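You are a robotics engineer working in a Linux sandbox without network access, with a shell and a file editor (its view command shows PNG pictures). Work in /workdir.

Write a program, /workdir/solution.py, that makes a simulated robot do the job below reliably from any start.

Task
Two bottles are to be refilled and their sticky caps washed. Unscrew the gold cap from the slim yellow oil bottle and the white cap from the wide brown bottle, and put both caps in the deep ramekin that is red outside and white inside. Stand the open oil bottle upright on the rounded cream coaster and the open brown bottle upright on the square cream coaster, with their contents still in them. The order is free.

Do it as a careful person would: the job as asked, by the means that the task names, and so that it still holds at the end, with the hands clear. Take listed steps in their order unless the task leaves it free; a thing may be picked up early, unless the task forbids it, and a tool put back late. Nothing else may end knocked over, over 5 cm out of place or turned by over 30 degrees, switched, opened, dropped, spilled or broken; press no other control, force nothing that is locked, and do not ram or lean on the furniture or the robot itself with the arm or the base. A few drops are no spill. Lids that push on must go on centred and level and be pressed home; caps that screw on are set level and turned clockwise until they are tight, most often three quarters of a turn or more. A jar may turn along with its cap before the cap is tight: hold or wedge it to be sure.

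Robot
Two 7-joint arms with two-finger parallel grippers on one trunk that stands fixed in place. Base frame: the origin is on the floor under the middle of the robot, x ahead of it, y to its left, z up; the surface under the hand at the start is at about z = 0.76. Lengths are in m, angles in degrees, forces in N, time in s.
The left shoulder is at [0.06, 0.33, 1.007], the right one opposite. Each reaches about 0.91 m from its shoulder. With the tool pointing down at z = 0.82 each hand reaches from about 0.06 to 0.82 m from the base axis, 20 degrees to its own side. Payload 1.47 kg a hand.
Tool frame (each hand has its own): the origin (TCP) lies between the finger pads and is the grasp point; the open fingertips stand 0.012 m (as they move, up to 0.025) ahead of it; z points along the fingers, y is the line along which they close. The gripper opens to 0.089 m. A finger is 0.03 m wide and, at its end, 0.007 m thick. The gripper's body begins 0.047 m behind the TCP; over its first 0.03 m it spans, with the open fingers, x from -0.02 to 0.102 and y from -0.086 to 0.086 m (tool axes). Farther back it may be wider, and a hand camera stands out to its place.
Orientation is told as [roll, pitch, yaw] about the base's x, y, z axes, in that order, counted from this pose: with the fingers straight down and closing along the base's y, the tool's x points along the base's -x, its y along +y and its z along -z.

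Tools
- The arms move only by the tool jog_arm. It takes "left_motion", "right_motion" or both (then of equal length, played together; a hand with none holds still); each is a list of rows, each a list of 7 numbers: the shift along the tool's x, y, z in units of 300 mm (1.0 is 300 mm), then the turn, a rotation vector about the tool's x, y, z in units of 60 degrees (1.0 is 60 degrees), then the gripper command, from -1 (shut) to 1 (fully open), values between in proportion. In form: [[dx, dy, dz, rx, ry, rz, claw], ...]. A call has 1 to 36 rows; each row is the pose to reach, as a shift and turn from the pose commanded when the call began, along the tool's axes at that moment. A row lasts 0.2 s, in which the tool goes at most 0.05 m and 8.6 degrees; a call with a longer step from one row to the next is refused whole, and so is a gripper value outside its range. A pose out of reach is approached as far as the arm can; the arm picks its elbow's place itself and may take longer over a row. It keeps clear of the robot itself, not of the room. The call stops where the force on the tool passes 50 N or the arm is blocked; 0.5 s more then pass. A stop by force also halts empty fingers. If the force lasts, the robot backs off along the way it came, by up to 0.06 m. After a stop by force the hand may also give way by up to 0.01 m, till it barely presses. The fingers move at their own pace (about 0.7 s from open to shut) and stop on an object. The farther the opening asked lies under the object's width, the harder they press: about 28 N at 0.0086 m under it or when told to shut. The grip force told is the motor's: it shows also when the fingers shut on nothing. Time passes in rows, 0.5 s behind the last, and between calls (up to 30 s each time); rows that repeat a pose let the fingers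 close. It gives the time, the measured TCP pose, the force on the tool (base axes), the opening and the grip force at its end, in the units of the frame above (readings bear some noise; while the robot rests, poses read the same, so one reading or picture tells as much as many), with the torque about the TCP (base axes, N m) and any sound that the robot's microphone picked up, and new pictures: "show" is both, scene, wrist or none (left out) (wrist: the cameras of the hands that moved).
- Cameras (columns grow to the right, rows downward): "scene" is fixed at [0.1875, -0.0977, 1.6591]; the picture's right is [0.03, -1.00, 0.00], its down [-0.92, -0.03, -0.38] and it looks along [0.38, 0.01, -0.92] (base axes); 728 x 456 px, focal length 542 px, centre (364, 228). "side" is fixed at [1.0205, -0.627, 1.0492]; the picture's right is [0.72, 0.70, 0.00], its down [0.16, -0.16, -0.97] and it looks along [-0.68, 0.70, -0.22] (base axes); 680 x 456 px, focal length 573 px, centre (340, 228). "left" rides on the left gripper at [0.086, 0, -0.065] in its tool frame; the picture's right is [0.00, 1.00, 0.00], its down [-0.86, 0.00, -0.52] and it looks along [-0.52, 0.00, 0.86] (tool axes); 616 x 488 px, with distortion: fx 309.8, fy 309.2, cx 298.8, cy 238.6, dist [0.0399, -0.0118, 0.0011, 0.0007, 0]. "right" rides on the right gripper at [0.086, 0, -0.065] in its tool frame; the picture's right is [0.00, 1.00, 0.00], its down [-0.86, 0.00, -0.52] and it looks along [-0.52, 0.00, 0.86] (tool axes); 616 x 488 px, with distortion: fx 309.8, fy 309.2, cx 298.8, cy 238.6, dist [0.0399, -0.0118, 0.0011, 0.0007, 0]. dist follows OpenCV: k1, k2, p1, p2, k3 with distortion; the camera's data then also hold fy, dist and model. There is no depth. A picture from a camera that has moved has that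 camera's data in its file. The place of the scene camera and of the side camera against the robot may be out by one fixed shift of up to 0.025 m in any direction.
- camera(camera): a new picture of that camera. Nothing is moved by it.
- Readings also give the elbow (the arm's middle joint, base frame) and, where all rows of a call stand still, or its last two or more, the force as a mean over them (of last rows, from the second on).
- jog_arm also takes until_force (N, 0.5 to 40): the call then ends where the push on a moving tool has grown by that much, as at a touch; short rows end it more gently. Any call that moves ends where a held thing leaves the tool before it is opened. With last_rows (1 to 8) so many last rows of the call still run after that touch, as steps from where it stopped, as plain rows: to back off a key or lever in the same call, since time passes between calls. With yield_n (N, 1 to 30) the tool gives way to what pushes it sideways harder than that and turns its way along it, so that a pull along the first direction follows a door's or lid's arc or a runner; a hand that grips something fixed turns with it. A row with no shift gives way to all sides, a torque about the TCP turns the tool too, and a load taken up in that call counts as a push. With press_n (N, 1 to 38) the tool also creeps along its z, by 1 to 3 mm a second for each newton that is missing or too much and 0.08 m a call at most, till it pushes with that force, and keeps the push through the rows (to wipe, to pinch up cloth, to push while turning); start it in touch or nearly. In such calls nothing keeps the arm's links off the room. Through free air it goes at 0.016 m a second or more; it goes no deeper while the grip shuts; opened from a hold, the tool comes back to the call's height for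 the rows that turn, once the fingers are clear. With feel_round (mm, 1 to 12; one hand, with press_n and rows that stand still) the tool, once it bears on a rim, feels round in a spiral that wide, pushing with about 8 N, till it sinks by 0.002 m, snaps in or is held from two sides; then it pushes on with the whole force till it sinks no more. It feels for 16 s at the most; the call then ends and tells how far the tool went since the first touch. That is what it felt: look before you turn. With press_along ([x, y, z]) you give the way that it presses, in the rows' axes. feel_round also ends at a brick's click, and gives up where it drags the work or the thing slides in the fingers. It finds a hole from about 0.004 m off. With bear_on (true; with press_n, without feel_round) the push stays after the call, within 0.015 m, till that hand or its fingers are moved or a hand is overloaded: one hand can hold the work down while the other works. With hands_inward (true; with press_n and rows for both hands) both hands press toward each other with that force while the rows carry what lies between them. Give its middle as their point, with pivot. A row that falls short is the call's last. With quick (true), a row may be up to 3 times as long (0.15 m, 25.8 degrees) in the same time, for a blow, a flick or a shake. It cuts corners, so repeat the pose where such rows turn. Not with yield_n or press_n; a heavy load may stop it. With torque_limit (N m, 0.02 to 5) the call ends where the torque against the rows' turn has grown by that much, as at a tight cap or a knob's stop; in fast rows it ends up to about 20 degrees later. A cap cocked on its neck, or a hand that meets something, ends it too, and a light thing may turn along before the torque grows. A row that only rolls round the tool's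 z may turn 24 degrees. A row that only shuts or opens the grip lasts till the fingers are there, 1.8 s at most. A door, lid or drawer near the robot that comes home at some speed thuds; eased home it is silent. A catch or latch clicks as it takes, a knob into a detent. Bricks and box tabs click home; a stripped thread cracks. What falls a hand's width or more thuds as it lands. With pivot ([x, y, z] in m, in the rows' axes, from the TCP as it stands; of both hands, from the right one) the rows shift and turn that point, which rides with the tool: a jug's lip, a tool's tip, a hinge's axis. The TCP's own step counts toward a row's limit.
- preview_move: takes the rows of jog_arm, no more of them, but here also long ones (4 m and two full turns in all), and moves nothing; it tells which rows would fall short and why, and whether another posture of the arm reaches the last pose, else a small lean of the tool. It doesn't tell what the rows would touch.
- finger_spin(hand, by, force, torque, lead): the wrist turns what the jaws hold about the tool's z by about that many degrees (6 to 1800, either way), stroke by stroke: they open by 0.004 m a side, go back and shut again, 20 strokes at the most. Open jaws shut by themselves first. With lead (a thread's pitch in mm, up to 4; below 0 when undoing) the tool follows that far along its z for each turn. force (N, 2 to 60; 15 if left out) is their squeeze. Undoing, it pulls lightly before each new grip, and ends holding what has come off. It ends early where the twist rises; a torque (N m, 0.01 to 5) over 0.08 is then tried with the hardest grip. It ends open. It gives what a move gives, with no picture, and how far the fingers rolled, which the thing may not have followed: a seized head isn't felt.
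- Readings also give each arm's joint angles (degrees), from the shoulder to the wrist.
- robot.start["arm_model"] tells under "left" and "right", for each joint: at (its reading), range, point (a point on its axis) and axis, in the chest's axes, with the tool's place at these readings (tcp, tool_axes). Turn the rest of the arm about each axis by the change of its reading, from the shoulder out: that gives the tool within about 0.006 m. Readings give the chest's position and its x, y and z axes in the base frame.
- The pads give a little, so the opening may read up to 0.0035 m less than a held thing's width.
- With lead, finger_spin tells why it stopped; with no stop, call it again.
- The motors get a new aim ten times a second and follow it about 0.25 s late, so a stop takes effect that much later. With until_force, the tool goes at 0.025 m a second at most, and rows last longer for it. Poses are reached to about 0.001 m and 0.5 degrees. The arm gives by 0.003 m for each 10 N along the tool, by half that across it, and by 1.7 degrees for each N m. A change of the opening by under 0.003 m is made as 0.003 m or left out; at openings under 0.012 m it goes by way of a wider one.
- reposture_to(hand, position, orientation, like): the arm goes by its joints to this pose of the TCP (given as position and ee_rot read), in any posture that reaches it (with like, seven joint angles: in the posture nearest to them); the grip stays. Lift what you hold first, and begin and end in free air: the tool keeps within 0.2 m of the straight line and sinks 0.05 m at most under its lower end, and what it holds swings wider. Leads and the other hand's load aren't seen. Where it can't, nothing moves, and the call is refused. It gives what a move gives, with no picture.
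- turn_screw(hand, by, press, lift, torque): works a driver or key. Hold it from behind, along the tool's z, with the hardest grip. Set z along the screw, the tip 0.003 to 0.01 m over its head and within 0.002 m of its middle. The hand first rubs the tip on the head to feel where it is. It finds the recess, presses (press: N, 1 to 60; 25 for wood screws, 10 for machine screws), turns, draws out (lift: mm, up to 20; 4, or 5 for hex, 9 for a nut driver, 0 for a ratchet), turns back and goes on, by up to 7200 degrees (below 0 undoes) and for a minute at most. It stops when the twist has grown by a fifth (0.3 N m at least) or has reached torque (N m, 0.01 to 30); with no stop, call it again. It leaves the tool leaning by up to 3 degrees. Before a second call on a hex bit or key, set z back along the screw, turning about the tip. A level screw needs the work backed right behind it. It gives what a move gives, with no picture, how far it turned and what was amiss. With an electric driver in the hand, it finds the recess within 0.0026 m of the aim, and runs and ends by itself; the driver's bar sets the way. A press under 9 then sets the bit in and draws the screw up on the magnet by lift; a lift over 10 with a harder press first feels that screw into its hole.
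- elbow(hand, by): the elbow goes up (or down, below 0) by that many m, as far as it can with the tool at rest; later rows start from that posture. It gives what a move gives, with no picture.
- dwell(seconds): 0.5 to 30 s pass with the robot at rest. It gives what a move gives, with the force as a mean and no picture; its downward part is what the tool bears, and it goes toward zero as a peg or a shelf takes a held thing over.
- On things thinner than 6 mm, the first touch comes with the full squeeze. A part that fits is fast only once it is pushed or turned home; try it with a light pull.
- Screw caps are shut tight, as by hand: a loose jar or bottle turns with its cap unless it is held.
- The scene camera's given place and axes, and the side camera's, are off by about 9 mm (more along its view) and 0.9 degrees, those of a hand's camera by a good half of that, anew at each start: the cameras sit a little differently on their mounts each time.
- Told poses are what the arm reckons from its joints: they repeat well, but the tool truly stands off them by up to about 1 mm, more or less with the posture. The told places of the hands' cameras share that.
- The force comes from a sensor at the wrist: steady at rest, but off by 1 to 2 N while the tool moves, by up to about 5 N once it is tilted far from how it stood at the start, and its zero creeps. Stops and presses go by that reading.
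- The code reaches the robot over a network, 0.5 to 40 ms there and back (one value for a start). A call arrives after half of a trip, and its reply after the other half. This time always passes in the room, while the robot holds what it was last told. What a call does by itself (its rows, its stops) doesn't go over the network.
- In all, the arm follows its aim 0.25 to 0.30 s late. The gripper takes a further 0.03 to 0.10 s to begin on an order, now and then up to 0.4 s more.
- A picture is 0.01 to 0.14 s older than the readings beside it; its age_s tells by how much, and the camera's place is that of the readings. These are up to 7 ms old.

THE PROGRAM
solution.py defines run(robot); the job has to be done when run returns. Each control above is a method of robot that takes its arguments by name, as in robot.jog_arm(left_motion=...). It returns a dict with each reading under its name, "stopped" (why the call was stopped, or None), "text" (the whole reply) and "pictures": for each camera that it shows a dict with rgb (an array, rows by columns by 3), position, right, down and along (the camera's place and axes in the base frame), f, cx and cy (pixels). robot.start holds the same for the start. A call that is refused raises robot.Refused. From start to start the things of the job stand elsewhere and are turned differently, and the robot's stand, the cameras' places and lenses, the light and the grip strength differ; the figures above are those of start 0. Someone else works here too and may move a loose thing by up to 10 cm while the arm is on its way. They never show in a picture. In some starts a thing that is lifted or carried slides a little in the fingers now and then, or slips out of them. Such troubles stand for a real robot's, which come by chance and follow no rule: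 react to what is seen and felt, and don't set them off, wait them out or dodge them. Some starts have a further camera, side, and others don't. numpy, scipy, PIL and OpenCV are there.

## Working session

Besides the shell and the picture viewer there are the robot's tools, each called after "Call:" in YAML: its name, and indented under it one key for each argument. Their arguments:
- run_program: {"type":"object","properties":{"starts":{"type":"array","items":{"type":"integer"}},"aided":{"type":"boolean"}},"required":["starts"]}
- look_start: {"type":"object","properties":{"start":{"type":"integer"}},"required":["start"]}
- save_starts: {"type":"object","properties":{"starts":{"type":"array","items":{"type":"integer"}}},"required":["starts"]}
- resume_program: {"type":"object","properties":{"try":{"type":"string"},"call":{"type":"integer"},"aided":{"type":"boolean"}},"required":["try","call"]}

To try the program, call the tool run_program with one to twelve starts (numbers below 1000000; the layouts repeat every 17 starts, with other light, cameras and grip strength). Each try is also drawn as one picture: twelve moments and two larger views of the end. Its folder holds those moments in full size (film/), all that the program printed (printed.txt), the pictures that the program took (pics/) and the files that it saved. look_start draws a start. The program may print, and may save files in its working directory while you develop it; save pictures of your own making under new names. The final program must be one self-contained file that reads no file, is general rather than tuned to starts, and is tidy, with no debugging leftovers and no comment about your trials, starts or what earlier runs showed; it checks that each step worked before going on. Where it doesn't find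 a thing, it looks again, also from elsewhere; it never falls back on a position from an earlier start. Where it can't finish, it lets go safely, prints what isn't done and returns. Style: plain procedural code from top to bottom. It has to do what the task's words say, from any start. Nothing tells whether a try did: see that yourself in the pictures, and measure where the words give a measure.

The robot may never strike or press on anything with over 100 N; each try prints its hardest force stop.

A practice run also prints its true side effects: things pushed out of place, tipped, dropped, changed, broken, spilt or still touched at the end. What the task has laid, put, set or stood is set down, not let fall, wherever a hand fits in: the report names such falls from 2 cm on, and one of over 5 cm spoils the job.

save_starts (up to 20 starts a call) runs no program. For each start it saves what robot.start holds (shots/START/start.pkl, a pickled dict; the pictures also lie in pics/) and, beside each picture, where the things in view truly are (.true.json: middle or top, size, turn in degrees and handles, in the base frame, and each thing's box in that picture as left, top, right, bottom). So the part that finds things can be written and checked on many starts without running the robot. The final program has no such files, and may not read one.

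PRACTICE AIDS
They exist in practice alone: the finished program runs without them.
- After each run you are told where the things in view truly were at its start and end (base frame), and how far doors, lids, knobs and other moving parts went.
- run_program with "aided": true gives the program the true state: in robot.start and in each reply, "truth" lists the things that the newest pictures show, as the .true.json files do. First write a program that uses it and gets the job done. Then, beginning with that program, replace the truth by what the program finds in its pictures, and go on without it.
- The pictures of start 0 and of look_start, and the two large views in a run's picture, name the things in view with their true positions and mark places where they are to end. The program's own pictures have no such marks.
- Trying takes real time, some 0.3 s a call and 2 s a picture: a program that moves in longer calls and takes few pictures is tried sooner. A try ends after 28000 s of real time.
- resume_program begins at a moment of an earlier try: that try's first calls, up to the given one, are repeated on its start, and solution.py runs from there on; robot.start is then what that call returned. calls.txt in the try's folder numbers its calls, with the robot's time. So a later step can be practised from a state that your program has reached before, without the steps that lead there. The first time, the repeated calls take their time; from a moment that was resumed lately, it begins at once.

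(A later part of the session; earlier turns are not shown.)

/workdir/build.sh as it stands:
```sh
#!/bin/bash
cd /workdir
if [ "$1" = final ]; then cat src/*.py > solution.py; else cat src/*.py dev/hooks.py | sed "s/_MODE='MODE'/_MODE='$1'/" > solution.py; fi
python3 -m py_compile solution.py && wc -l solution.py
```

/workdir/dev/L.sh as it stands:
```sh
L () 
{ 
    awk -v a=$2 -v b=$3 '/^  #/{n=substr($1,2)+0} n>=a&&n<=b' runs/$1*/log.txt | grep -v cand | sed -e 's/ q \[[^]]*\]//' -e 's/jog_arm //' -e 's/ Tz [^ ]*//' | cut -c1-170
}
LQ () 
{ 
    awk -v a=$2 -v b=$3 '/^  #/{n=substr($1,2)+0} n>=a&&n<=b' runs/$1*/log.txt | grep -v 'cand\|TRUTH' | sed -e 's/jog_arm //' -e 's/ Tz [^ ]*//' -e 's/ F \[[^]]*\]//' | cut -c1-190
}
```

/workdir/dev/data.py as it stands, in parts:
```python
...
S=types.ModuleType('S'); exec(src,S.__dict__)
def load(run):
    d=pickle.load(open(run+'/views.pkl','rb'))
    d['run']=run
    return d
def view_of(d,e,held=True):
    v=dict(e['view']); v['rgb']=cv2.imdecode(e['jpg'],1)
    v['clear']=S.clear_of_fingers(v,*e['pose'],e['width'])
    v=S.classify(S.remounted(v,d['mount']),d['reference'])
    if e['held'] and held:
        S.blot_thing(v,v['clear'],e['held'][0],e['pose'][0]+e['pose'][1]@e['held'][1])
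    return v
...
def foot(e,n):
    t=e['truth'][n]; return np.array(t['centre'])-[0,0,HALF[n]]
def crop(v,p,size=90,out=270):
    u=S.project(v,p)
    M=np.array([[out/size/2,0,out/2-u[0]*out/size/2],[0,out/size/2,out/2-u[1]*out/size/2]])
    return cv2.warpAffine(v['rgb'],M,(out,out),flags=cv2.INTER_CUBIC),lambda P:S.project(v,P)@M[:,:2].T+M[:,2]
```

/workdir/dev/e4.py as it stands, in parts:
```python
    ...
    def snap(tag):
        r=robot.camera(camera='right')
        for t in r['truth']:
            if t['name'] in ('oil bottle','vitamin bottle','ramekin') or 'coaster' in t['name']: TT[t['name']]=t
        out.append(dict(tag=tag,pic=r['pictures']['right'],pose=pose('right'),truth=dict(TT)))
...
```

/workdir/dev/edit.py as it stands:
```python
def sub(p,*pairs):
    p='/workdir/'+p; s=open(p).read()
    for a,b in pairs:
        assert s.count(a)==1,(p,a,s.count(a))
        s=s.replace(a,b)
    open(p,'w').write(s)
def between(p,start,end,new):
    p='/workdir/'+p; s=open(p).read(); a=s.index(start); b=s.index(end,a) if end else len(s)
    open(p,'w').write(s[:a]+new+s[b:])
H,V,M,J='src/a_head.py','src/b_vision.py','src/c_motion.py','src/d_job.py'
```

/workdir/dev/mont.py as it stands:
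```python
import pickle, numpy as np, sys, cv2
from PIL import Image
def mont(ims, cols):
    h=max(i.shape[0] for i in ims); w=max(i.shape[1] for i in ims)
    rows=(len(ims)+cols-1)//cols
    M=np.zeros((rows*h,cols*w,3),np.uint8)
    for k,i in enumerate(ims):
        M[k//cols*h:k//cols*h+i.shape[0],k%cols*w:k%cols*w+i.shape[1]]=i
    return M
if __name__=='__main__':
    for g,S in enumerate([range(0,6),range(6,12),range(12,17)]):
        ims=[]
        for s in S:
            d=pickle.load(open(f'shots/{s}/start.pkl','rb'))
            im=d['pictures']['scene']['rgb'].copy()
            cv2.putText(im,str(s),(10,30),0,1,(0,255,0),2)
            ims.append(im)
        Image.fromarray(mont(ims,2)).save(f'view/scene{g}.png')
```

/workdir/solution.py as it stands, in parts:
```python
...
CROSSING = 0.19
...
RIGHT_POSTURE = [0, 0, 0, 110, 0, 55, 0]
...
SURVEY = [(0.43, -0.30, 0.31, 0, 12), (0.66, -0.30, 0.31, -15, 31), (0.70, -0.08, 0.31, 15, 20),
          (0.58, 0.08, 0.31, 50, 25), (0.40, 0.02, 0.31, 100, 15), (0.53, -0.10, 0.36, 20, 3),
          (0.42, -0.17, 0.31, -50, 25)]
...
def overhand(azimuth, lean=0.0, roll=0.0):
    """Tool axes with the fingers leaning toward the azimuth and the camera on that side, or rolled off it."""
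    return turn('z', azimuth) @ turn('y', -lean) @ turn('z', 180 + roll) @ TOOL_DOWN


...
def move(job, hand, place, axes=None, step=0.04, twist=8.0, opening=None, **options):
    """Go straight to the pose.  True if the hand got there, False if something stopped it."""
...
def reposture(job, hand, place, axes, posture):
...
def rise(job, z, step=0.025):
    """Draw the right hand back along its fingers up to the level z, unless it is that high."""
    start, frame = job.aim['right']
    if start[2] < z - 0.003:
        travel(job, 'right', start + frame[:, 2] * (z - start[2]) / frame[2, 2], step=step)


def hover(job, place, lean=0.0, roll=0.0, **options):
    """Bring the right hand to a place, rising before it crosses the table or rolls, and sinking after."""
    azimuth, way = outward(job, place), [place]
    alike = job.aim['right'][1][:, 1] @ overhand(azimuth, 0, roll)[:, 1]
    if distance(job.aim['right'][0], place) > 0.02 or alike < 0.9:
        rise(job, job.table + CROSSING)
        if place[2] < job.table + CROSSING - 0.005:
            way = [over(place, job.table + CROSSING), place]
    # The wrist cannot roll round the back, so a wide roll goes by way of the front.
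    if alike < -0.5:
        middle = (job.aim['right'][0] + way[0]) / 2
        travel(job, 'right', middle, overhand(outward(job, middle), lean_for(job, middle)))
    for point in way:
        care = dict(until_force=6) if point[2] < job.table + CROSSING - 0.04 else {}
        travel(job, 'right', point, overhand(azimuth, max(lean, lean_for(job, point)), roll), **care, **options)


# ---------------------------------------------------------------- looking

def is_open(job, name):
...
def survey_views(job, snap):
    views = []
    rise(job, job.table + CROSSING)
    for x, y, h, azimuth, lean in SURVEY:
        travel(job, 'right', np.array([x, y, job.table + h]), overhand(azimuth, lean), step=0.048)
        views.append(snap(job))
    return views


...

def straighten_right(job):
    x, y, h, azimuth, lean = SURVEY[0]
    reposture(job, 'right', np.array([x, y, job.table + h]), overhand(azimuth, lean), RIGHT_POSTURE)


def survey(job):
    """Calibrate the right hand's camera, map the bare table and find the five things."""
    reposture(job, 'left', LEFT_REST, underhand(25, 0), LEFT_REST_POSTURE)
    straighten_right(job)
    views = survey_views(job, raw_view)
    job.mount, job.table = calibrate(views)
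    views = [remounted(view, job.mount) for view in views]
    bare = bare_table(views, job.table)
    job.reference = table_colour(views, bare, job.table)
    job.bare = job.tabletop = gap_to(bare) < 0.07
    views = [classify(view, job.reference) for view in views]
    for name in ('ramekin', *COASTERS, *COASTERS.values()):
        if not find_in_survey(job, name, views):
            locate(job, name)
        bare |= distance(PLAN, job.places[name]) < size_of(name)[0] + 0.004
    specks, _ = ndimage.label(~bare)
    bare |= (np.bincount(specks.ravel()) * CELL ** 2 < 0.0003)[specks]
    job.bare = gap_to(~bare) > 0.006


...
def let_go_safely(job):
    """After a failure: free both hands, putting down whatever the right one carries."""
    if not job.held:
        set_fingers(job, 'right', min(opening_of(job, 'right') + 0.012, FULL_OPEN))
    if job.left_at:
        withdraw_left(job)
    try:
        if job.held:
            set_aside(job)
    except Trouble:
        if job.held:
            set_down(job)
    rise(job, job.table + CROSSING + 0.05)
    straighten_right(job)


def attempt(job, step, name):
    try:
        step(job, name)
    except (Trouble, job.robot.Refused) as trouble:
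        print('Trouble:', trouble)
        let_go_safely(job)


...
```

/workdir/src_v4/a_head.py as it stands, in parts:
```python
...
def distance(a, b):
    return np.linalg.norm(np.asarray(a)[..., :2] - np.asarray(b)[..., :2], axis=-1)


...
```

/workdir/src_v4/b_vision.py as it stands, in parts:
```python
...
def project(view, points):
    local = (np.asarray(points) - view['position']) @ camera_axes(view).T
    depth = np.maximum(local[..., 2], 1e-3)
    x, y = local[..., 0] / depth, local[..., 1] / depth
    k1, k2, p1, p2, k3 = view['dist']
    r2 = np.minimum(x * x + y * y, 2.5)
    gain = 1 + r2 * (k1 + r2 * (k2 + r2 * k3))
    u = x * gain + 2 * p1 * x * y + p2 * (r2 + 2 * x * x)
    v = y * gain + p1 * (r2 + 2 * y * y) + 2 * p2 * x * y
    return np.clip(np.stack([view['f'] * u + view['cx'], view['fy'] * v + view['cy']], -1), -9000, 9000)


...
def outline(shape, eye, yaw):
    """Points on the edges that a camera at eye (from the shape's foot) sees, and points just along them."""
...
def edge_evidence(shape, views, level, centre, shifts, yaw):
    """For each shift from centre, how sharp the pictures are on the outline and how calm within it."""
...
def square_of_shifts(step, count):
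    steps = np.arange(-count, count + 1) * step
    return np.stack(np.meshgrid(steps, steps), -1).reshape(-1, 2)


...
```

View /workdir/view/a.png

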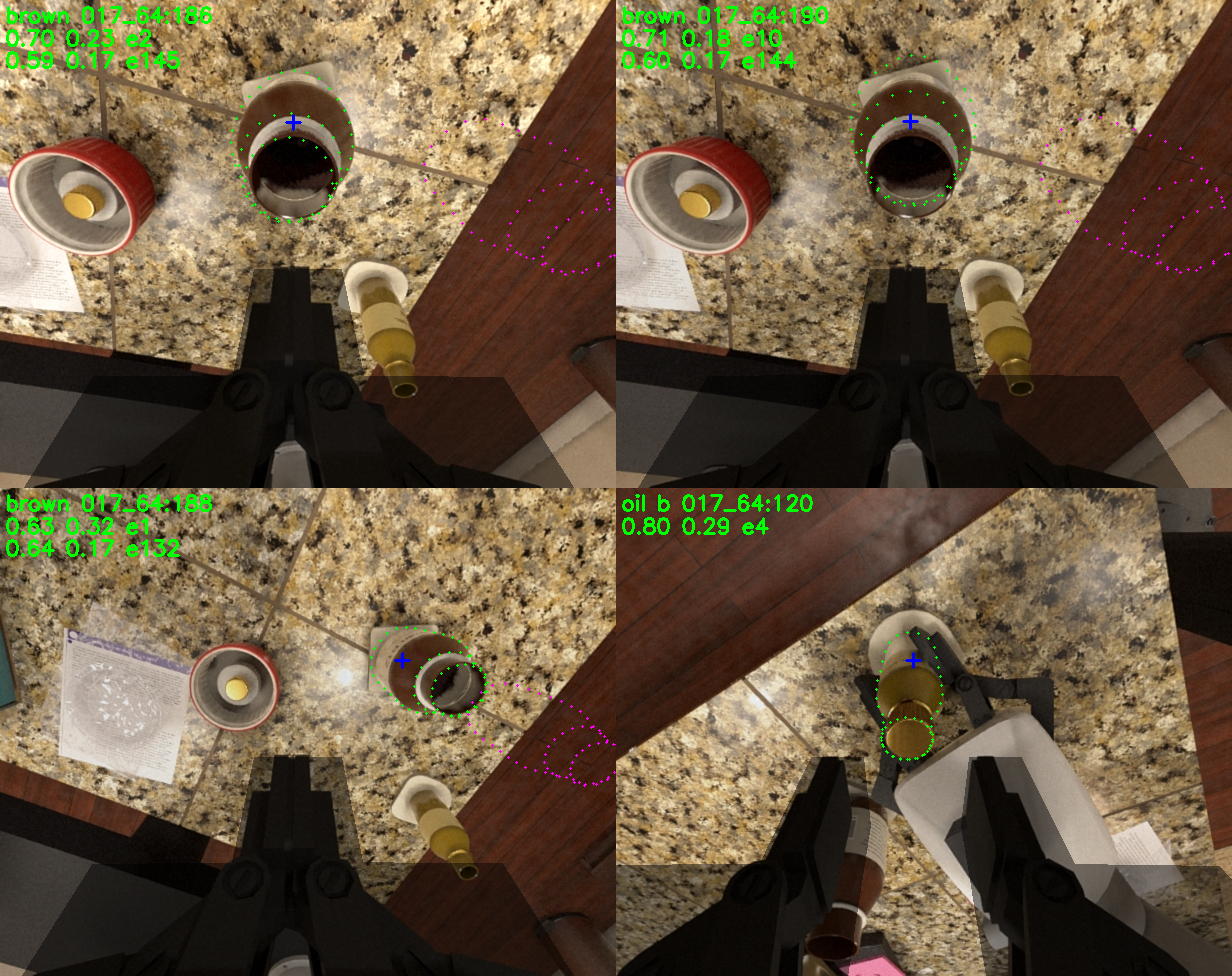

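```bash
cd /workdir && cat dev/data.py dev/ev.py dev/evs.py
```

```text
import pickle,glob,sys,numpy as np,cv2,types
src=''.join(open(f).read() for f in sorted(glob.glob('/workdir/src/*.py')))
S=types.ModuleType('S'); exec(src,S.__dict__)
def load(run):
    d=pickle.load(open(run+'/views.pkl','rb'))
    d['run']=run
    return d
def view_of(d,e,held=True):
    v=dict(e['view']); v['rgb']=cv2.imdecode(e['jpg'],1)
    v['clear']=S.clear_of_fingers(v,*e['pose'],e['width'])
    v=S.classify(S.remounted(v,d['mount']),d['reference'])
    if e['held'] and held:
        S.blot_thing(v,v['clear'],e['held'][0],e['pose'][0]+e['pose'][1]@e['held'][1])
    return v
HALF={'brown bottle':0.063,'oil bottle':0.0563,'ramekin':0.023,'white cap':0.0095,'gold cap':0.008,'square coaster':0.004,'round coaster':0.004}
def foot(e,n):
    t=e['truth'][n]; return np.array(t['centre'])-[0,0,HALF[n]]
def crop(v,p,size=90,out=270):
    u=S.project(v,p)
    M=np.array([[out/size/2,0,out/2-u[0]*out/size/2],[0,out/size/2,out/2-u[1]*out/size/2]])
    return cv2.warpAffine(v['rgb'],M,(out,out),flags=cv2.INTER_CUBIC),lambda P:S.project(v,P)@M[:,:2].T+M[:,2]
"""Score true and false candidates of every shape in recorded views -> dev/ev.pkl"""
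import sys; sys.path.insert(0,'dev')
from data import *
from multiprocessing import Pool
from types import SimpleNamespace
NAMES=['ramekin','brown bottle','oil bottle','square coaster','round coaster','white cap','gold cap']
def dedupe(views):
    seen=set(); out=[]
    for e in views:
        k=(tuple(np.round(e['pose'][0]/0.01).astype(int)),tuple(tuple(np.round(np.array(t['centre'])/0.02).astype(int)) for n,t in sorted(e['truth'].items())))
        if k not in seen: seen.add(k); out.append(e)
    return out
def job_of(d,e):
    places={n:foot(e,n)[:2] for n in NAMES[:5] if n in e['truth'] and not(e['held'] and n in e['held'][0])}
    return SimpleNamespace(places=places,caps={n:'astray' if n in e['opened'] else 'tight' for n in S.CAPS},table=d['table'],bare=d['bare'],tabletop=d['tabletop'],decoys=d.get('decoys') or {})
def work(arg):
    r,names=arg
    cv2.setNumThreads(1)
    d=load(r); rows=[]
    for k,e in enumerate(dedupe(d['views'])):
        v=None; job=job_of(d,e)
        for n in names:
            if n not in e['truth'] or (e['held'] and n in e['held'][0]): continue
            f=foot(e,n); cap='cap' in n
            off=np.linalg.norm(f[:2]-e['pose'][0][:2]); near=off<0.12
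            loose=cap and f[2]<0.766 and np.linalg.norm(f[:2]-foot(e,'ramekin')[:2])>0.04
            wide=k%(6 if 'coaster' in n else 3)==0
            if not wide and not(near and (loose or not cap)): continue
            if 'coaster' in n and not wide and k%2: continue
            v=v or view_of(d,e)
            covered='coaster' in n and any(np.linalg.norm(foot(e,b)[:2]-f[:2])<0.04 for b in S.COASTERS)
            C=S.candidates(job,n,S.shape_of(job,n),[v],None if wide else f[:2],0.14)
            err=[np.linalg.norm(c[2]-f[:2]) if (not cap or loose) else 1 for c in C]
            u=S.project(v,f+[0,0,2*HALF[n]]); vis=30<u[0]<580 and 30<u[1]<450 and S.sample(v['clear'],u[None,None])[0,0]>.5
            rows.append(dict(run=r,n=e['n'],shape=S.shape_of(job,n),near=near and vis,C=C,err=err,covered=covered,held=bool(e['held']),h=e['pose'][0][2]-0.76,true=f,loose=loose,off=off))
    return rows
if __name__=='__main__':
    runs=sorted(sum((glob.glob('runs/%s*'%p) for p in sys.argv[1].split(',')),[]))
    names=[n for n in NAMES if len(sys.argv)<3 or any(k in n for k in sys.argv[2].split(','))]
    with Pool(2) as p: rows=sum(p.map(work,[(r,names) for r in runs],1),[])
    pickle.dump(rows,open('dev/ev.pkl','wb'))
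import pickle,numpy as np
rows=pickle.load(open('dev/ev.pkl','rb'))
P=lambda a,q:np.round(np.percentile(a,q),2) if len(a) else None
I=lambda r:'%s_%s:%d'%(r['run'][5:8],r['run'].split('start')[1],r['n'])
for shape in sorted({r['shape'] for r in rows}):
    R=[r for r in rows if r['shape']==shape]
    T=[(c[0],c[1],e*1000,r) for r in R for c,e in zip(r['C'],r['err']) if e<0.008 and r['near'] and not r['covered']]
    F=[(c[0],c[1],e*1000,r) for r in R for c,e in zip(r['C'],r['err']) if e>0.008]
    miss=[I(r) for r in R if r['near'] and not r['covered'] and ('cap' not in shape or r['loose']) and min(r['err'],default=1)>0.008]
    q=[0,5,20,50]
    print(shape,len(T),'col',P([t[0] for t in T],q),'edge',P([t[1] for t in T],q),'err',P([t[2] for t in T],[50,90,100]),'miss',len(miss),*miss[:6])
    front=[f for f in F if not any(g[0]>f[0] and g[1]>f[1] for g in F)]
    print('    false front',*['%s %.2f/%.2f e%d,'%(I(f[3]),f[0],f[1],f[2]) for f in sorted(front,key=lambda f:-f[0])[:9]])
```

```bash
cd /workdir && cat > dev/zoom.py <<'E'
import sys; sys.path.insert(0,'dev')
from data import *
from mont import mont
from PIL import Image
from ev import job_of
ims=[]; rows=[]
for r in sorted(glob.glob('runs/01[5-7]*')):
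    d=load(r)
    for e in d['views']:
        n='brown bottle'
        if n not in e['opened'] or e['held']: continue
        f=foot(e,n)
        if S.distance(f,e['pose'][0])>0.06 or e['pose'][0][2]>0.98: continue
        v=view_of(d,e)
        sh=S.square_of_shifts(0.0005,8); ed=S.edge_evidence('open brown bottle',[v],f[2],f[:2],sh,0); k=ed.argmax()
        rows.append((ed[k],r[5:],e['n'],sh[k],v,f))
rows.sort(key=lambda r:r[0])
print(*['%.2f %s:%d'%r[:3] for r in rows],sep=' | ')
for s,r,n,sh,v,f in rows[:6]+rows[len(rows)//2::len(rows)//4][:2]:
    im,P=crop(v,f+[0,0,0.085],95,380); ft=f+np.r_[sh,0]
    for q in P(ft+S.outline('open brown bottle',v['position']-ft,0)[0]): cv2.circle(im,tuple(int(round(a)) for a in q),1,(0,255,0),-1)
    cv2.putText(im,'%.2f %s:%d'%(s,r,n),(5,20),0,.6,(0,255,0),2); ims.append(im)
Image.fromarray(mont(ims,4)).save('view/a.png')
E
python3 dev/zoom.py
```

```text
0.18 017_start64:190 | 0.18 017_start64:186 | 0.28 017_start66:93 | 0.30 015_start51:187 | 0.31 017_start63:107 | 0.31 016_start57:108 | 0.32 017_start64:93 | 0.32 015_start51:94 | 0.33 017_start63:92 | 0.33 017_start63:88 | 0.33 015_start52:92 | 0.34 016_start56:107 | 0.34 017_start63:200 | 0.34 016_start58:107 | 0.34 015_start53:209 | 0.34 016_start56:252 | 0.34 015_start54:217 | 0.34 016_start58:200 | 0.34 016_start56:92 | 0.34 015_start52:88 | 0.34 015_start54:108 | 0.34 017_start65:93 | 0.35 016_start60:94 | 0.35 017_start67:214 | 0.35 017_start65:201 | 0.35 015_start53:107 | 0.35 016_start56:145 | 0.35 017_start67:107 | 0.35 016_start59:214 | 0.35 017_start73:107 | 0.35 016_start57:216 | 0.35 016_start61:93 | 0.35 016_start60:202 | 0.36 016_start61:212 | 0.36 016_start57:89 | 0.36 015_start52:107 | 0.36 016_start57:93 | 0.36 015_start54:89 | 0.36 016_start55:94 | 0.36 016_start59:92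 | 0.36 016_start56:88 | 0.36 017_start73:214 | 0.36 017_start62:201 | 0.37 015_start54:93 | 0.37 017_start62:94 | 0.37 016_start58:88 | 0.37 016_start55:202 | 0.37 016_start58:92 | 0.37 017_start73:88 | 0.38 016_start59:107 | 0.38 017_start67:88 | 0.38 017_start67:92 | 0.38 015_start52:214 | 0.38 016_start59:88 | 0.39 017_start66:89 | 0.39 015_start53:88 | 0.39 017_start73:92 | 0.39 017_start66:108 | 0.40 015_start53:92 | 0.40 017_start66:215
```

View /workdir/view/a.png

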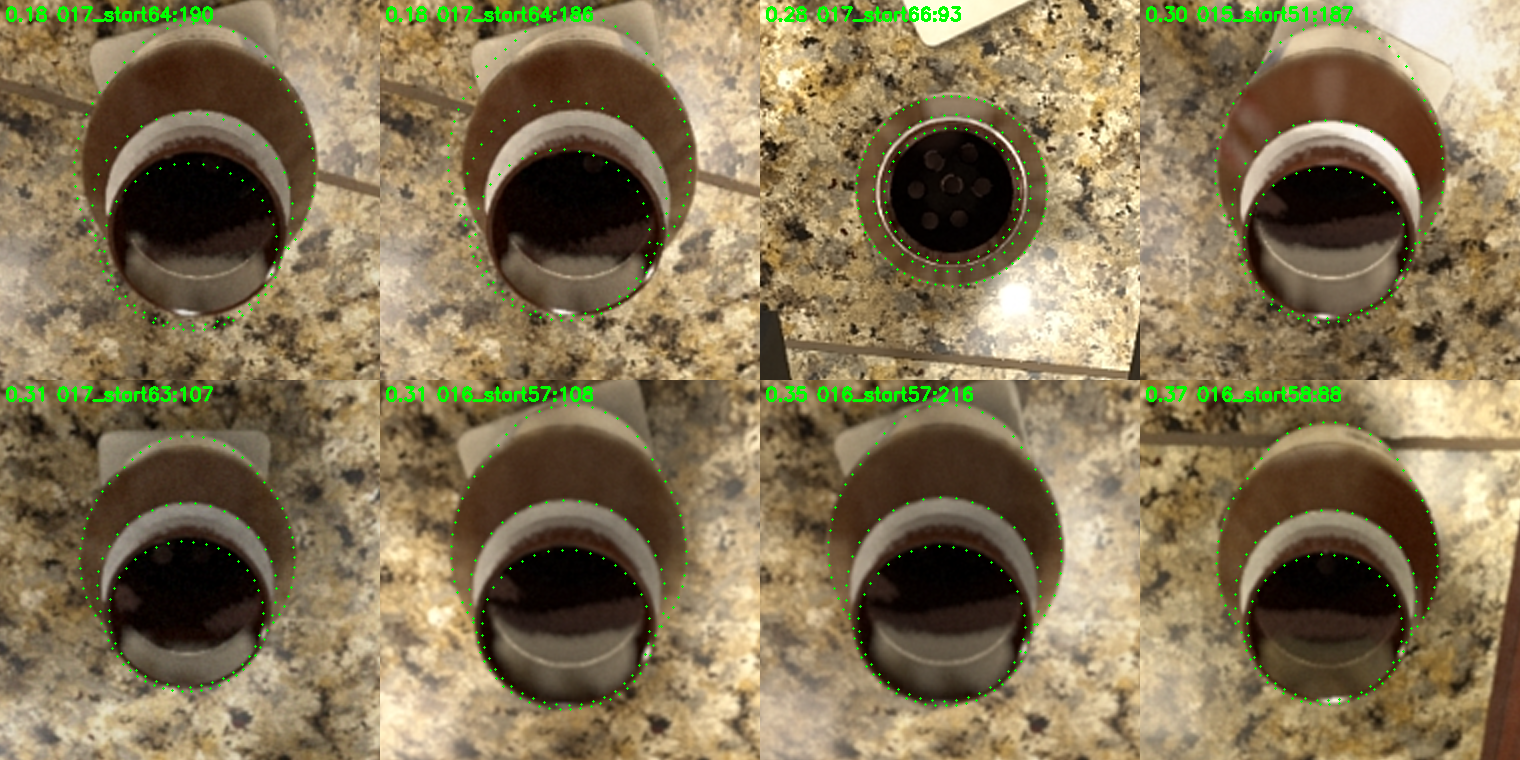

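```bash
cd /workdir && cat > dev/age.py <<'E'
import sys,re; sys.path.insert(0,'dev')
from data import *
for r in sorted(glob.glob('runs/01[2567]*')):
    d=load(r); a=np.array([e['view'].get('age_s',np.nan) for e in d['views']])
    errs=[np.hypot(*map(float,m.groups())) for l in open(r+'/log.txt') for m in [re.search(r'True .*err \[ *(\S+) +(\S+) *\]',l)] if m]
    dp=[np.linalg.norm(e['view']['position']-(e['pose'][0]+e['pose'][1]@[0.086,0,-0.065])) for e in d['views']]
    print(r[5:],'age %.3f..%.3f'%(a.min(),a.max()),'err med %.1f max %.1f'%(np.median(errs),max(errs)),'cam-vs-last reading mm med %.1f max %.1f'%(1000*np.median(dp),1000*max(dp)))
E
python3 dev/age.py; . dev/L.sh; L 017_start64 184 190;  L 017_start64 91 94
```

```text
012_start21 age 0.104..0.135 err med 1.1 max 2.2 cam-vs-last reading mm med 0.7 max 1.1
012_start22 age 0.019..0.051 err med 1.0 max 2.9 cam-vs-last reading mm med 0.7 max 1.4
012_start23 age 0.019..0.051 err med 1.0 max 9.5 cam-vs-last reading mm med 0.5 max 1.6
012_start27 age 0.022..0.053 err med 1.0 max 2.1 cam-vs-last reading mm med 0.7 max 1.0
012_start30 age 0.012..0.045 err med 0.8 max 2.8 cam-vs-last reading mm med 0.5 max 1.0
012_start31 age 0.080..0.111 err med 0.7 max 2.3 cam-vs-last reading mm med 0.7 max 1.3
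012_start32 age 0.014..0.046 err med 0.8 max 2.9 cam-vs-last reading mm med 0.8 max 1.2
012_start33 age 0.024..0.057 err med 1.0 max 2.7 cam-vs-last reading mm med 0.8 max 1.2
015_start51 age 0.089..0.120 err med 0.8 max 1.6 cam-vs-last reading mm med 0.5 max 0.9
015_start52 age 0.021..0.053 err med 1.0 max 2.3 cam-vs-last reading mm med 0.5 max 0.9
015_start53 age 0.013..0.046 err med 0.8 max 2.1 cam-vs-last reading mm med 0.8 max 1.3
015_start54 age 0.024..0.057 err med 1.2 max 2.7 cam-vs-last reading mm med 0.7 max 1.0
016_start55 age 0.024..0.054 err med 1.2 max 2.7 cam-vs-last reading mm med 0.6 max 1.0
016_start56 age 0.024..0.056 err med 1.2 max 2.3 cam-vs-last reading mm med 0.6 max 1.2
016_start57 age 0.077..0.108 err med 1.6 max 3.5 cam-vs-last reading mm med 0.5 max 0.9
016_start58 age 0.013..0.045 err med 2.4 max 3.5 cam-vs-last reading mm med 0.5 max 1.2
016_start59 age 0.104..0.137 err med 1.0 max 2.5 cam-vs-last reading mm med 0.8 max 1.1
016_start60 age 0.015..0.046 err med 1.1 max 1.9 cam-vs-last reading mm med 0.9 max 1.9
016_start61 age 0.092..0.124 err med 1.3 max 3.1 cam-vs-last reading mm med 0.8 max 1.2
017_start62 age 0.019..0.051 err med 1.0 max 2.1 cam-vs-last reading mm med 0.5 max 1.0
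017_start63 age 0.015..0.044 err med 1.0 max 2.3 cam-vs-last reading mm med 0.9 max 1.1
017_start64 age 0.015..0.046 err med 2.3 max 4.3 cam-vs-last reading mm med 0.8 max 1.3
017_start65 age 0.014..0.046 err med 1.6 max 3.1 cam-vs-last reading mm med 0.6 max 1.2
017_start66 age 0.019..0.050 err med 0.4 max 2.2 cam-vs-last reading mm med 0.5 max 1.0
017_start67 age 0.018..0.049 err med 0.9 max 2.4 cam-vs-last reading mm med 0.4 max 0.9
017_start73 age 0.025..0.055 err med 1.0 max 2.1 cam-vs-last reading mm med 0.5 max 2.1
  #184 camera right
    find square coaster 7 False [0.6283, -0.172] 
    find round coaster 7 False [0.4863, -0.2986] 
> left_undone brown bottle
> locate brown bottle
  #185 t=354.4 right [0.5968, -0.1819, 0.9548] [-0.2, -0.1, -164.5] w 0.0 22.9 F [0.3, -0.5, 0.3]   
  #186 camera right
    find brown bottle 1 False [0.6284, -0.1728] 
  #187 t=357.4 right [0.5678, -0.0759, 1.03] [-0.2, 9.8, -153.8] w 0.0 22.3 F [0.6, -0.4, 0.2]   
  #188 camera right
    find brown bottle 1 True [0.6282, -0.1712] err [1.2 0.8]
  #189 t=359.5 right [0.5967, -0.1808, 0.9553] [0.0, -0.4, -164.5] w 0.0 22.7 F [0.0, -0.2, 0.2]   
  #190 camera right
    find brown bottle 1 False [0.6282, -0.1712] 
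< locate [0.6282, -0.1712]
< left_undone ()
> left_undone oil bottle
> locate oil bottle
  #91 camera right
    find ramekin 1 True [0.5292, -0.022] err [2.2 0. ]
< locate [0.5292, -0.022]
< put_in_ramekin True
< cap_to_ramekin None
> bottle_to_coaster brown bottle
> locate brown bottle
  #92 t=172.4 right [0.5976, -0.1818, 0.9549] [-0.1, 0.0, -164.7] w 0.0 22.2 F [0.3, -0.5, -0.2]   
  #93 camera right
    find brown bottle 1 True [0.6284, -0.1728] err [ 1.4 -0.8]
< locate [0.6284, -0.1728]
< bottle_to_coaster None
> cap_to_ramekin oil bottle
> open_bottle oil bottle
> locate oil bottle
  #94 t=176.1 right [0.569, 0.0978, 0.9556] [0.0, 1.1, -139.9] w 0.0 22.8 F [0.4, -0.6, 0.0]   
```

```bash
cd /workdir && cat > /tmp/c.py <<'E'
import sys; sys.path.insert(0,'dev')
from data import *
from mont import mont
from PIL import Image
d=load('runs/017_start64'); ims=[]
for n in(93,186,190):
    e=[e for e in d['views'] if e['n']==n][0]; v=view_of(d,e); f=foot(e,'brown bottle'); print(n,f,e['truth']['brown bottle'],v['position'],v['along'])
    for dz in(-.008,-.006,-.004,-.002,0,.002,.004):
        sh=S.square_of_shifts(0.0003,14); ed=S.edge_evidence('open brown bottle',[v],f[2]+dz,f[:2],sh,0); print('  ',dz,round(ed.max(),2),sh[ed.argmax()])
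    ims.append(v['rgb'][40:260,180:420].repeat(2,0).repeat(2,1))
Image.fromarray(mont(ims,3)).save('view/a.png')
E
python3 /tmp/c.py; . dev/L.sh; LQ 017_start64 185 185; LQ 017_start64 92 92
```

```text
93 [ 0.627 -0.172  0.768] {'name': 'vitamin bottle', 'centre': [0.627, -0.172, 0.831], 'size': [0.067, 0.067, 0.126], 'yaw': -177.0, 'tilt': 0, 'foot_top_z': [0.768, 0.894]} [ 0.67638704 -0.16487932  1.01650221] [-0.50605209 -0.13286461 -0.85225204]
   -0.008 0.31 [-0.0006 -0.0009]
   -0.006 0.33 [-0.0003 -0.0006]
   -0.004 0.34 [ 0.0003 -0.0006]
   -0.002 0.35 [ 0.0006 -0.0009]
   0 0.32 [ 0.0009 -0.0009]
   0.002 0.27 [ 0.0018 -0.0006]
   0.004 0.21 [ 0.0021 -0.0012]
186 [ 0.627 -0.172  0.768] {'name': 'vitamin bottle', 'centre': [0.627, -0.172, 0.831], 'size': [0.067, 0.067, 0.126], 'yaw': -177.0, 'tilt': 0, 'foot_top_z': [0.768, 0.894]} [ 0.67569832 -0.16429181  1.01600551] [-0.50814811 -0.13290709 -0.85092155]
   -0.008 0.37 [-0.0003 -0.0024]
   -0.006 0.35 [-0.0003 -0.0024]
   -0.004 0.3 [ 0.0006 -0.0021]
   -0.002 0.24 [ 0.0006 -0.0021]
   0 0.18 [0.0021 0.0012]
   0.002 0.19 [0.0024 0.0009]
   0.004 0.2 [0.0024 0.0009]
190 [ 0.627 -0.172  0.768] {'name': 'vitamin bottle', 'centre': [0.627, -0.172, 0.831], 'size': [0.067, 0.067, 0.126], 'yaw': -177.0, 'tilt': 0, 'foot_top_z': [0.768, 0.894]} [ 0.67578851 -0.16310714  1.01614786] [-0.51133133 -0.13698854 -0.8484018 ]
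   -0.008 0.37 [-0.0003 -0.0024]
   -0.006 0.35 [ 0.     -0.0021]
   -0.004 0.31 [ 0.0006 -0.0021]
   -0.002 0.24 [ 0.0006 -0.0021]
   0 0.18 [0.0027 0.0003]
   0.002 0.19 [0.0018 0.0003]
   0.004 0.2 [0.0021 0.0003]
  #185 t=354.4 right [0.5968, -0.1819, 0.9548] [-0.2, -0.1, -164.5] w 0.0 22.9 q [-124, -24, 132, 96, 19, 68, -12]   
  #92 t=172.4 right [0.5976, -0.1818, 0.9549] [-0.1, 0.0, -164.7] w 0.0 22.2 q [-26, 25, 50, 96, -20, 68, 13]   
```

View /workdir/view/a.png

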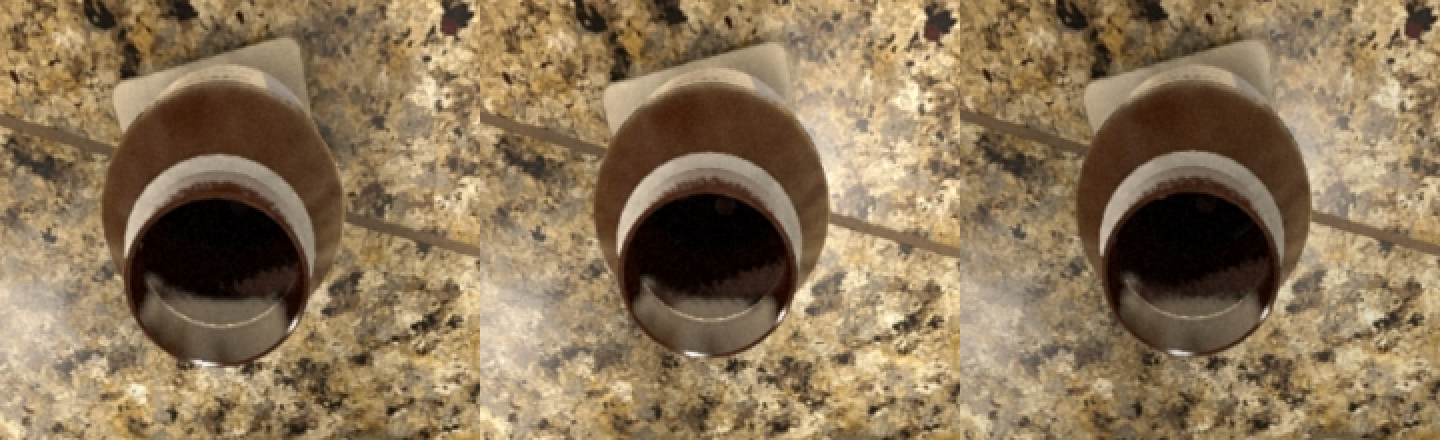

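```bash
cd /workdir && cat > dev/drift.py <<'E'
import sys,glob,re,ast
for pre in sys.argv[1:]:
  for d in sorted(glob.glob('runs/%s*'%pre)):
    out=[]; q=None
    for l in open(d+'/log.txt'):
        m=re.match(r'  #(\d+) t=\S+ (\w+) right .* q (\[[^]]*\])',l)
        if m: q=ast.literal_eval(m.group(3))
        if l.startswith(('< survey','< pick_up','< steady','< release','< left_undone')): out.append('%s%d/%d'%(l[2:4],q[0],q[2]))
    print(d[5:],*out)
E
python3 dev/drift.py 015 016 017; . dev/L.sh; LQ 017_start64 1 20 | grep right; LQ 017_start64 108 186 | grep right | awk 'NR%3==0'
```

```text
015_start51 su-4/34 pi8/36 st-43/48 re-33/58 pi8/47 st-10/31 re-39/63 le-99/118 le-31/61
015_start52 su-12/40 pi6/43 st-5/39 re-15/55 pi-20/45 pi11/44 st-52/75 re-20/63 pi-46/74 le-19/56 le-68/114
015_start53 su-10/39 pi-4/32 st-20/26 re-11/44 pi-40/45 pi11/47 pi11/46 st-51/45 re-12/45 le-28/60 le-115/124
015_start54 su-5/35 pi7/35 st-26/50 re9/49 pi-35/55 pi9/49 st-11/46 re10/47 pi-28/49 le-148/137 le-146/141
016_start55 su-11/39 pi7/42 st-51/60 re-3/61 pi8/56 st-11/44 re-2/60 pi-34/56 le-70/78 le-10/51
016_start56 su-9/38 pi6/39 st2/31 re-36/60 pi-15/39 pi0/44 le-11/27 le-11/27 pi-26/35 st-35/37 re-19/36 pi-44/48 le-22/54 le-91/119
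016_start57 su-11/39 pi4/41 st-24/37 re-8/39 pi-36/44 pi3/49 st-57/54 re-106/115 pi-113/122 le-155/141 le-127/156
016_start58 su-11/40 pi5/40 st-25/33 re-7/37 pi-35/39 pi12/39 st-54/46 re-10/45 le-152/138 le-134/136
016_start59 su-9/38 pi7/41 st-16/34 re-40/66 pi-36/48 pi10/50 st-60/53 re-50/73 pi-48/53 le-156/142 le-138/156
016_start60 su-8/38 pi5/40 st-14/37 re1/44 pi11/45 st-32/57 re0/45 pi-32/56 le-34/63 le-51/92
016_start61 su-8/37 pi6/39 st-53/49 re-29/59 pi4/51 st-81/77 re-116/119 pi-91/99 pi-88/96 le-96/105 le-98/125
017_start62 su-7/36 pi5/37 st-37/32 re2/35 pi3/42 st-57/56 re-4/50 pi-94/99 le-90/94 le-96/127
017_start63 su-6/36 pi9/39 st-3/26 re-24/52 pi-22/37 pi12/42 st-29/38 re-26/54 le-149/136 le-126/125
017_start64 su-11/39 pi-1/37 st-15/40 re-8/50 pi13/46 st-64/63 re-16/63 le-124/131 le-120/129
017_start65 su-11/40 pi2/38 st-6/33 re27/26 pi22/45 st-46/60 re-106/129 pi-86/114 le-29/64 le-94/139
017_start66 su-4/34 pi9/37 st-12/30 re2/40 pi-26/33 pi14/41 st-57/50 re-2/52 pi-111/115 le-154/143 le-131/150
017_start67 su-12/40 pi2/40 st-28/37 re-9/48 pi-38/43 pi8/46 st-62/70 re-16/62 pi-74/91 le-30/61 le-79/120
017_start73 su-11/39 pi5/41 st1/32 re-37/62 pi-16/43 pi0/46 st-53/52 re-31/51 pi-104/110 le-154/142 le-122/144
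  #2 t=10.1 reposture_to right [0.43, -0.3003, 1.0702] [0.1, 11.9, 179.9] w 0.0888 0.0 q [3, -30, 1, 131, 0, 67, 4]   
  #3 t=10.9 right [0.4299, -0.2993, 1.07] [0.1, 11.9, -180.0] w 0.0888 0.0 q [3, -30, 1, 131, 0, 67, 4]   
  #4 camera right
  #5 t=12.5 right [0.6605, -0.2985, 1.0705] [-0.3, 30.9, 164.9] w 0.0888 0.1 q [-1, 3, 7, 107, -16, 41, 30]   
  #6 camera right
  #7 t=14.2 right [0.6994, -0.0812, 1.0693] [0.5, 20.1, -165.0] w 0.0888 0.0 q [10, 28, 16, 70, -12, 63, 12]   
  #8 camera right
  #9 t=15.8 right [0.5792, 0.0798, 1.071] [0.0, 24.9, -129.8] w 0.0888 0.0 q [12, 19, 29, 85, -5, 52, -9]   
  #10 camera right
  #11 t=17.8 right [0.3997, 0.0191, 1.0703] [0.0, 15.4, -79.7] w 0.0888 0.1 q [2, -6, 34, 108, 18, 70, -67]   
  #12 camera right
  #13 t=20.6 right [0.5302, -0.1008, 1.1197] [-0.5, 3.0, -160.0] w 0.0888 0.1 q [-1, 8, 30, 83, -4, 86, 8]   
  #14 camera right
  #15 t=23.3 right [0.4203, -0.171, 1.0698] [-0.2, 24.7, 130.2] w 0.0888 0.0 q [-11, -27, 39, 124, -7, 71, 77]   
  #16 camera right
  #17 t=56.6 right [0.7055, -0.076, 0.9557] [-0.1, 8.0, -158.2] w 0.0888 0.2 q [0, 47, 39, 60, -30, 73, 12]   
  #18 camera right
  #19 t=59.8 right [0.7153, -0.0711, 0.9581] [-0.2, 14.8, -158.2] w 0.0728 0.0 q [-3, 43, 40, 69, -31, 61, 14]   
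  #20 camera right
  #110 t=204.2 right [0.4704, -0.2975, 0.9702] [-0.1, 7.0, -175.7] w 0.0352 0.0 q [-42, -22, 43, 134, 19, 56, -15]   
  #113 t=208.6 right [0.4856, -0.2958, 0.9689] [0.1, 0.1, 99.5] w 0.0444 0.0 q [-64, -19, 63, 124, 18, 65, 70]   
  #120 camera right
  #123 t=233.2 right [0.4844, -0.2987, 0.8977] [0.2, 0.1, 59.4] w 0.0232 27.7 q [-80, -21, 80, 131, 26, 55, 104]   
  #126 t=237.9 dwell right [0.4847, -0.2989, 0.9018] [0.1, 0.2, 139.7] w 0.0232 28.0 q [-63, -9, 66, 132, 10, 51, 36]   
  #129 t=241.8 right [0.4846, -0.2985, 0.8989] [-0.2, 0.1, 59.2] w 0.0356 0.1 q [-79, -21, 80, 131, 26, 55, 105]   
  #132 t=246.9 right [0.4846, -0.2983, 0.9029] [-0.1, 0.2, 139.8] w 0.0232 28.1 q [-63, -9, 66, 132, 11, 51, 36]   
  #135 t=250.3 right [0.4845, -0.2992, 0.8992] [0.5, 0.1, 139.7] w 0.0356 0.1 q [-64, -8, 67, 132, 9, 51, 37]   
  #138 t=256.0 right [0.4852, -0.2985, 0.9005] [0.1, 0.1, 139.7] w 0.0236 28.1 q [-63, -8, 66, 132, 9, 51, 37]   
  #141 t=258.9 right [0.4854, -0.2983, 0.9005] [0.1, 0.2, 139.5] w 0.0236 28.3 q [-63, -8, 66, 132, 9, 51, 37]   
  #144 t=263.2 right [0.4843, -0.2987, 0.9004] [0.0, 0.1, 59.8] w 0.0236 28.2 q [-78, -20, 79, 131, 25, 55, 105]   
  #147 t=268.0 dwell right [0.4847, -0.2984, 0.9059] [0.0, 0.3, 139.4] w 0.0236 27.8 q [-62, -9, 65, 132, 11, 52, 36]   
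  #154 t=285.7 right [0.5026, -0.0383, 0.9479] [0.2, 0.0, -146.7] w 0.0236 28.3 q [-24, 27, 68, 103, -27, 68, 19]   
  #157 t=288.2 right [0.5298, -0.0222, 0.8553] [0.0, -0.3, -146.3] w 0.0236 27.1 q [-14, 39, 57, 101, -38, 61, 23]   
  #160 t=292.2 right [0.5301, -0.0221, 0.8188] [0.0, -0.3, -146.3] w 0.0236 27.6 q [-12, 42, 54, 102, -40, 57, 25] {'until_force': 3} STOP stopped in row 12 (right hand): the force on the to
  #163 t=295.8 dwell right [0.53, -0.0221, 0.8246] [0.0, -0.3, -146.3] w 0.0276 0.1 q [-12, 41, 54, 102, -40, 57, 24]   
  #166 t=300.7 right [0.53, -0.0221, 0.9505] [0.1, -0.2, -146.3] w 0.0 22.2 q [-16, 32, 63, 94, -30, 72, 19]   
  #169 t=305.1 right [0.4548, -0.3016, 0.9554] [-0.2, 0.2, -176.3] w 0.0 22.9 q [-107, 30, 119, 131, -28, 66, 23]   
  #172 camera right
  #175 t=311.3 right [0.7006, -0.0813, 1.0703] [0.4, 20.2, -164.9] w 0.0 22.9 q [-128, -34, 133, 68, 26, 66, -6]   
  #178 camera right
  #181 t=318.6 right [0.5304, -0.1008, 1.1205] [0.0, 3.0, -160.4] w 0.0 23.1 q [-119, -9, 141, 83, 5, 86, 2]   
  #184 camera right
```

```bash
cd /workdir && python3 - <<'E'
import sys; sys.path.insert(0,'dev')
from edit import *
sub(M,("""def straighten_right(job):
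    x, y, h, azimuth, lean = SURVEY[0]
    reposture(job, 'right', np.array([x, y, job.table + h]), overhand(azimuth, lean), RIGHT_POSTURE)


""",""),
("""# ---------------------------------------------------------------- looking
""","""def straighten_right(job):
    \"\"\"Take the right arm back to the posture that its camera is calibrated in; the elbow drifts as it works.\"\"\"
    x, y, h, azimuth, lean = SURVEY[0]
    place = np.array([x, y, job.table + h])
    rise(job, job.table + CROSSING)
    move(job, 'right', place)
    reposture(job, 'right', place, overhand(azimuth, lean), RIGHT_POSTURE)


# ---------------------------------------------------------------- looking
"""),
("""    views = []
    rise(job, job.table + CROSSING)
    for x, y, h, azimuth, lean in SURVEY:
""","""    straighten_right(job)
    views = [snap(job)]
    for x, y, h, azimuth, lean in SURVEY[1:]:
"""),
("""    straighten_right(job)
    views = survey_views(job, raw_view)
""","""    views = survey_views(job, raw_view)
"""))
sub(J,("""    rise(job, job.table + CROSSING + 0.05)
    straighten_right(job)
""","""    rise(job, job.table + CROSSING)
"""),
("""    try:
        step(job, name)
""","""    try:
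        straighten_right(job)
        step(job, name)
"""))
E
./build.sh drop; sed -n '/^def straighten_right/,/^# ---/p' solution.py
```

```text
1354 solution.py
def straighten_right(job):
    """Take the right arm back to the posture that its camera is calibrated in; the elbow drifts as it works."""
    x, y, h, azimuth, lean = SURVEY[0]
    place = np.array([x, y, job.table + h])
    rise(job, job.table + CROSSING)
    move(job, 'right', place)
    reposture(job, 'right', place, overhand(azimuth, lean), RIGHT_POSTURE)


# ---------------------------------------------------------------- looking
```

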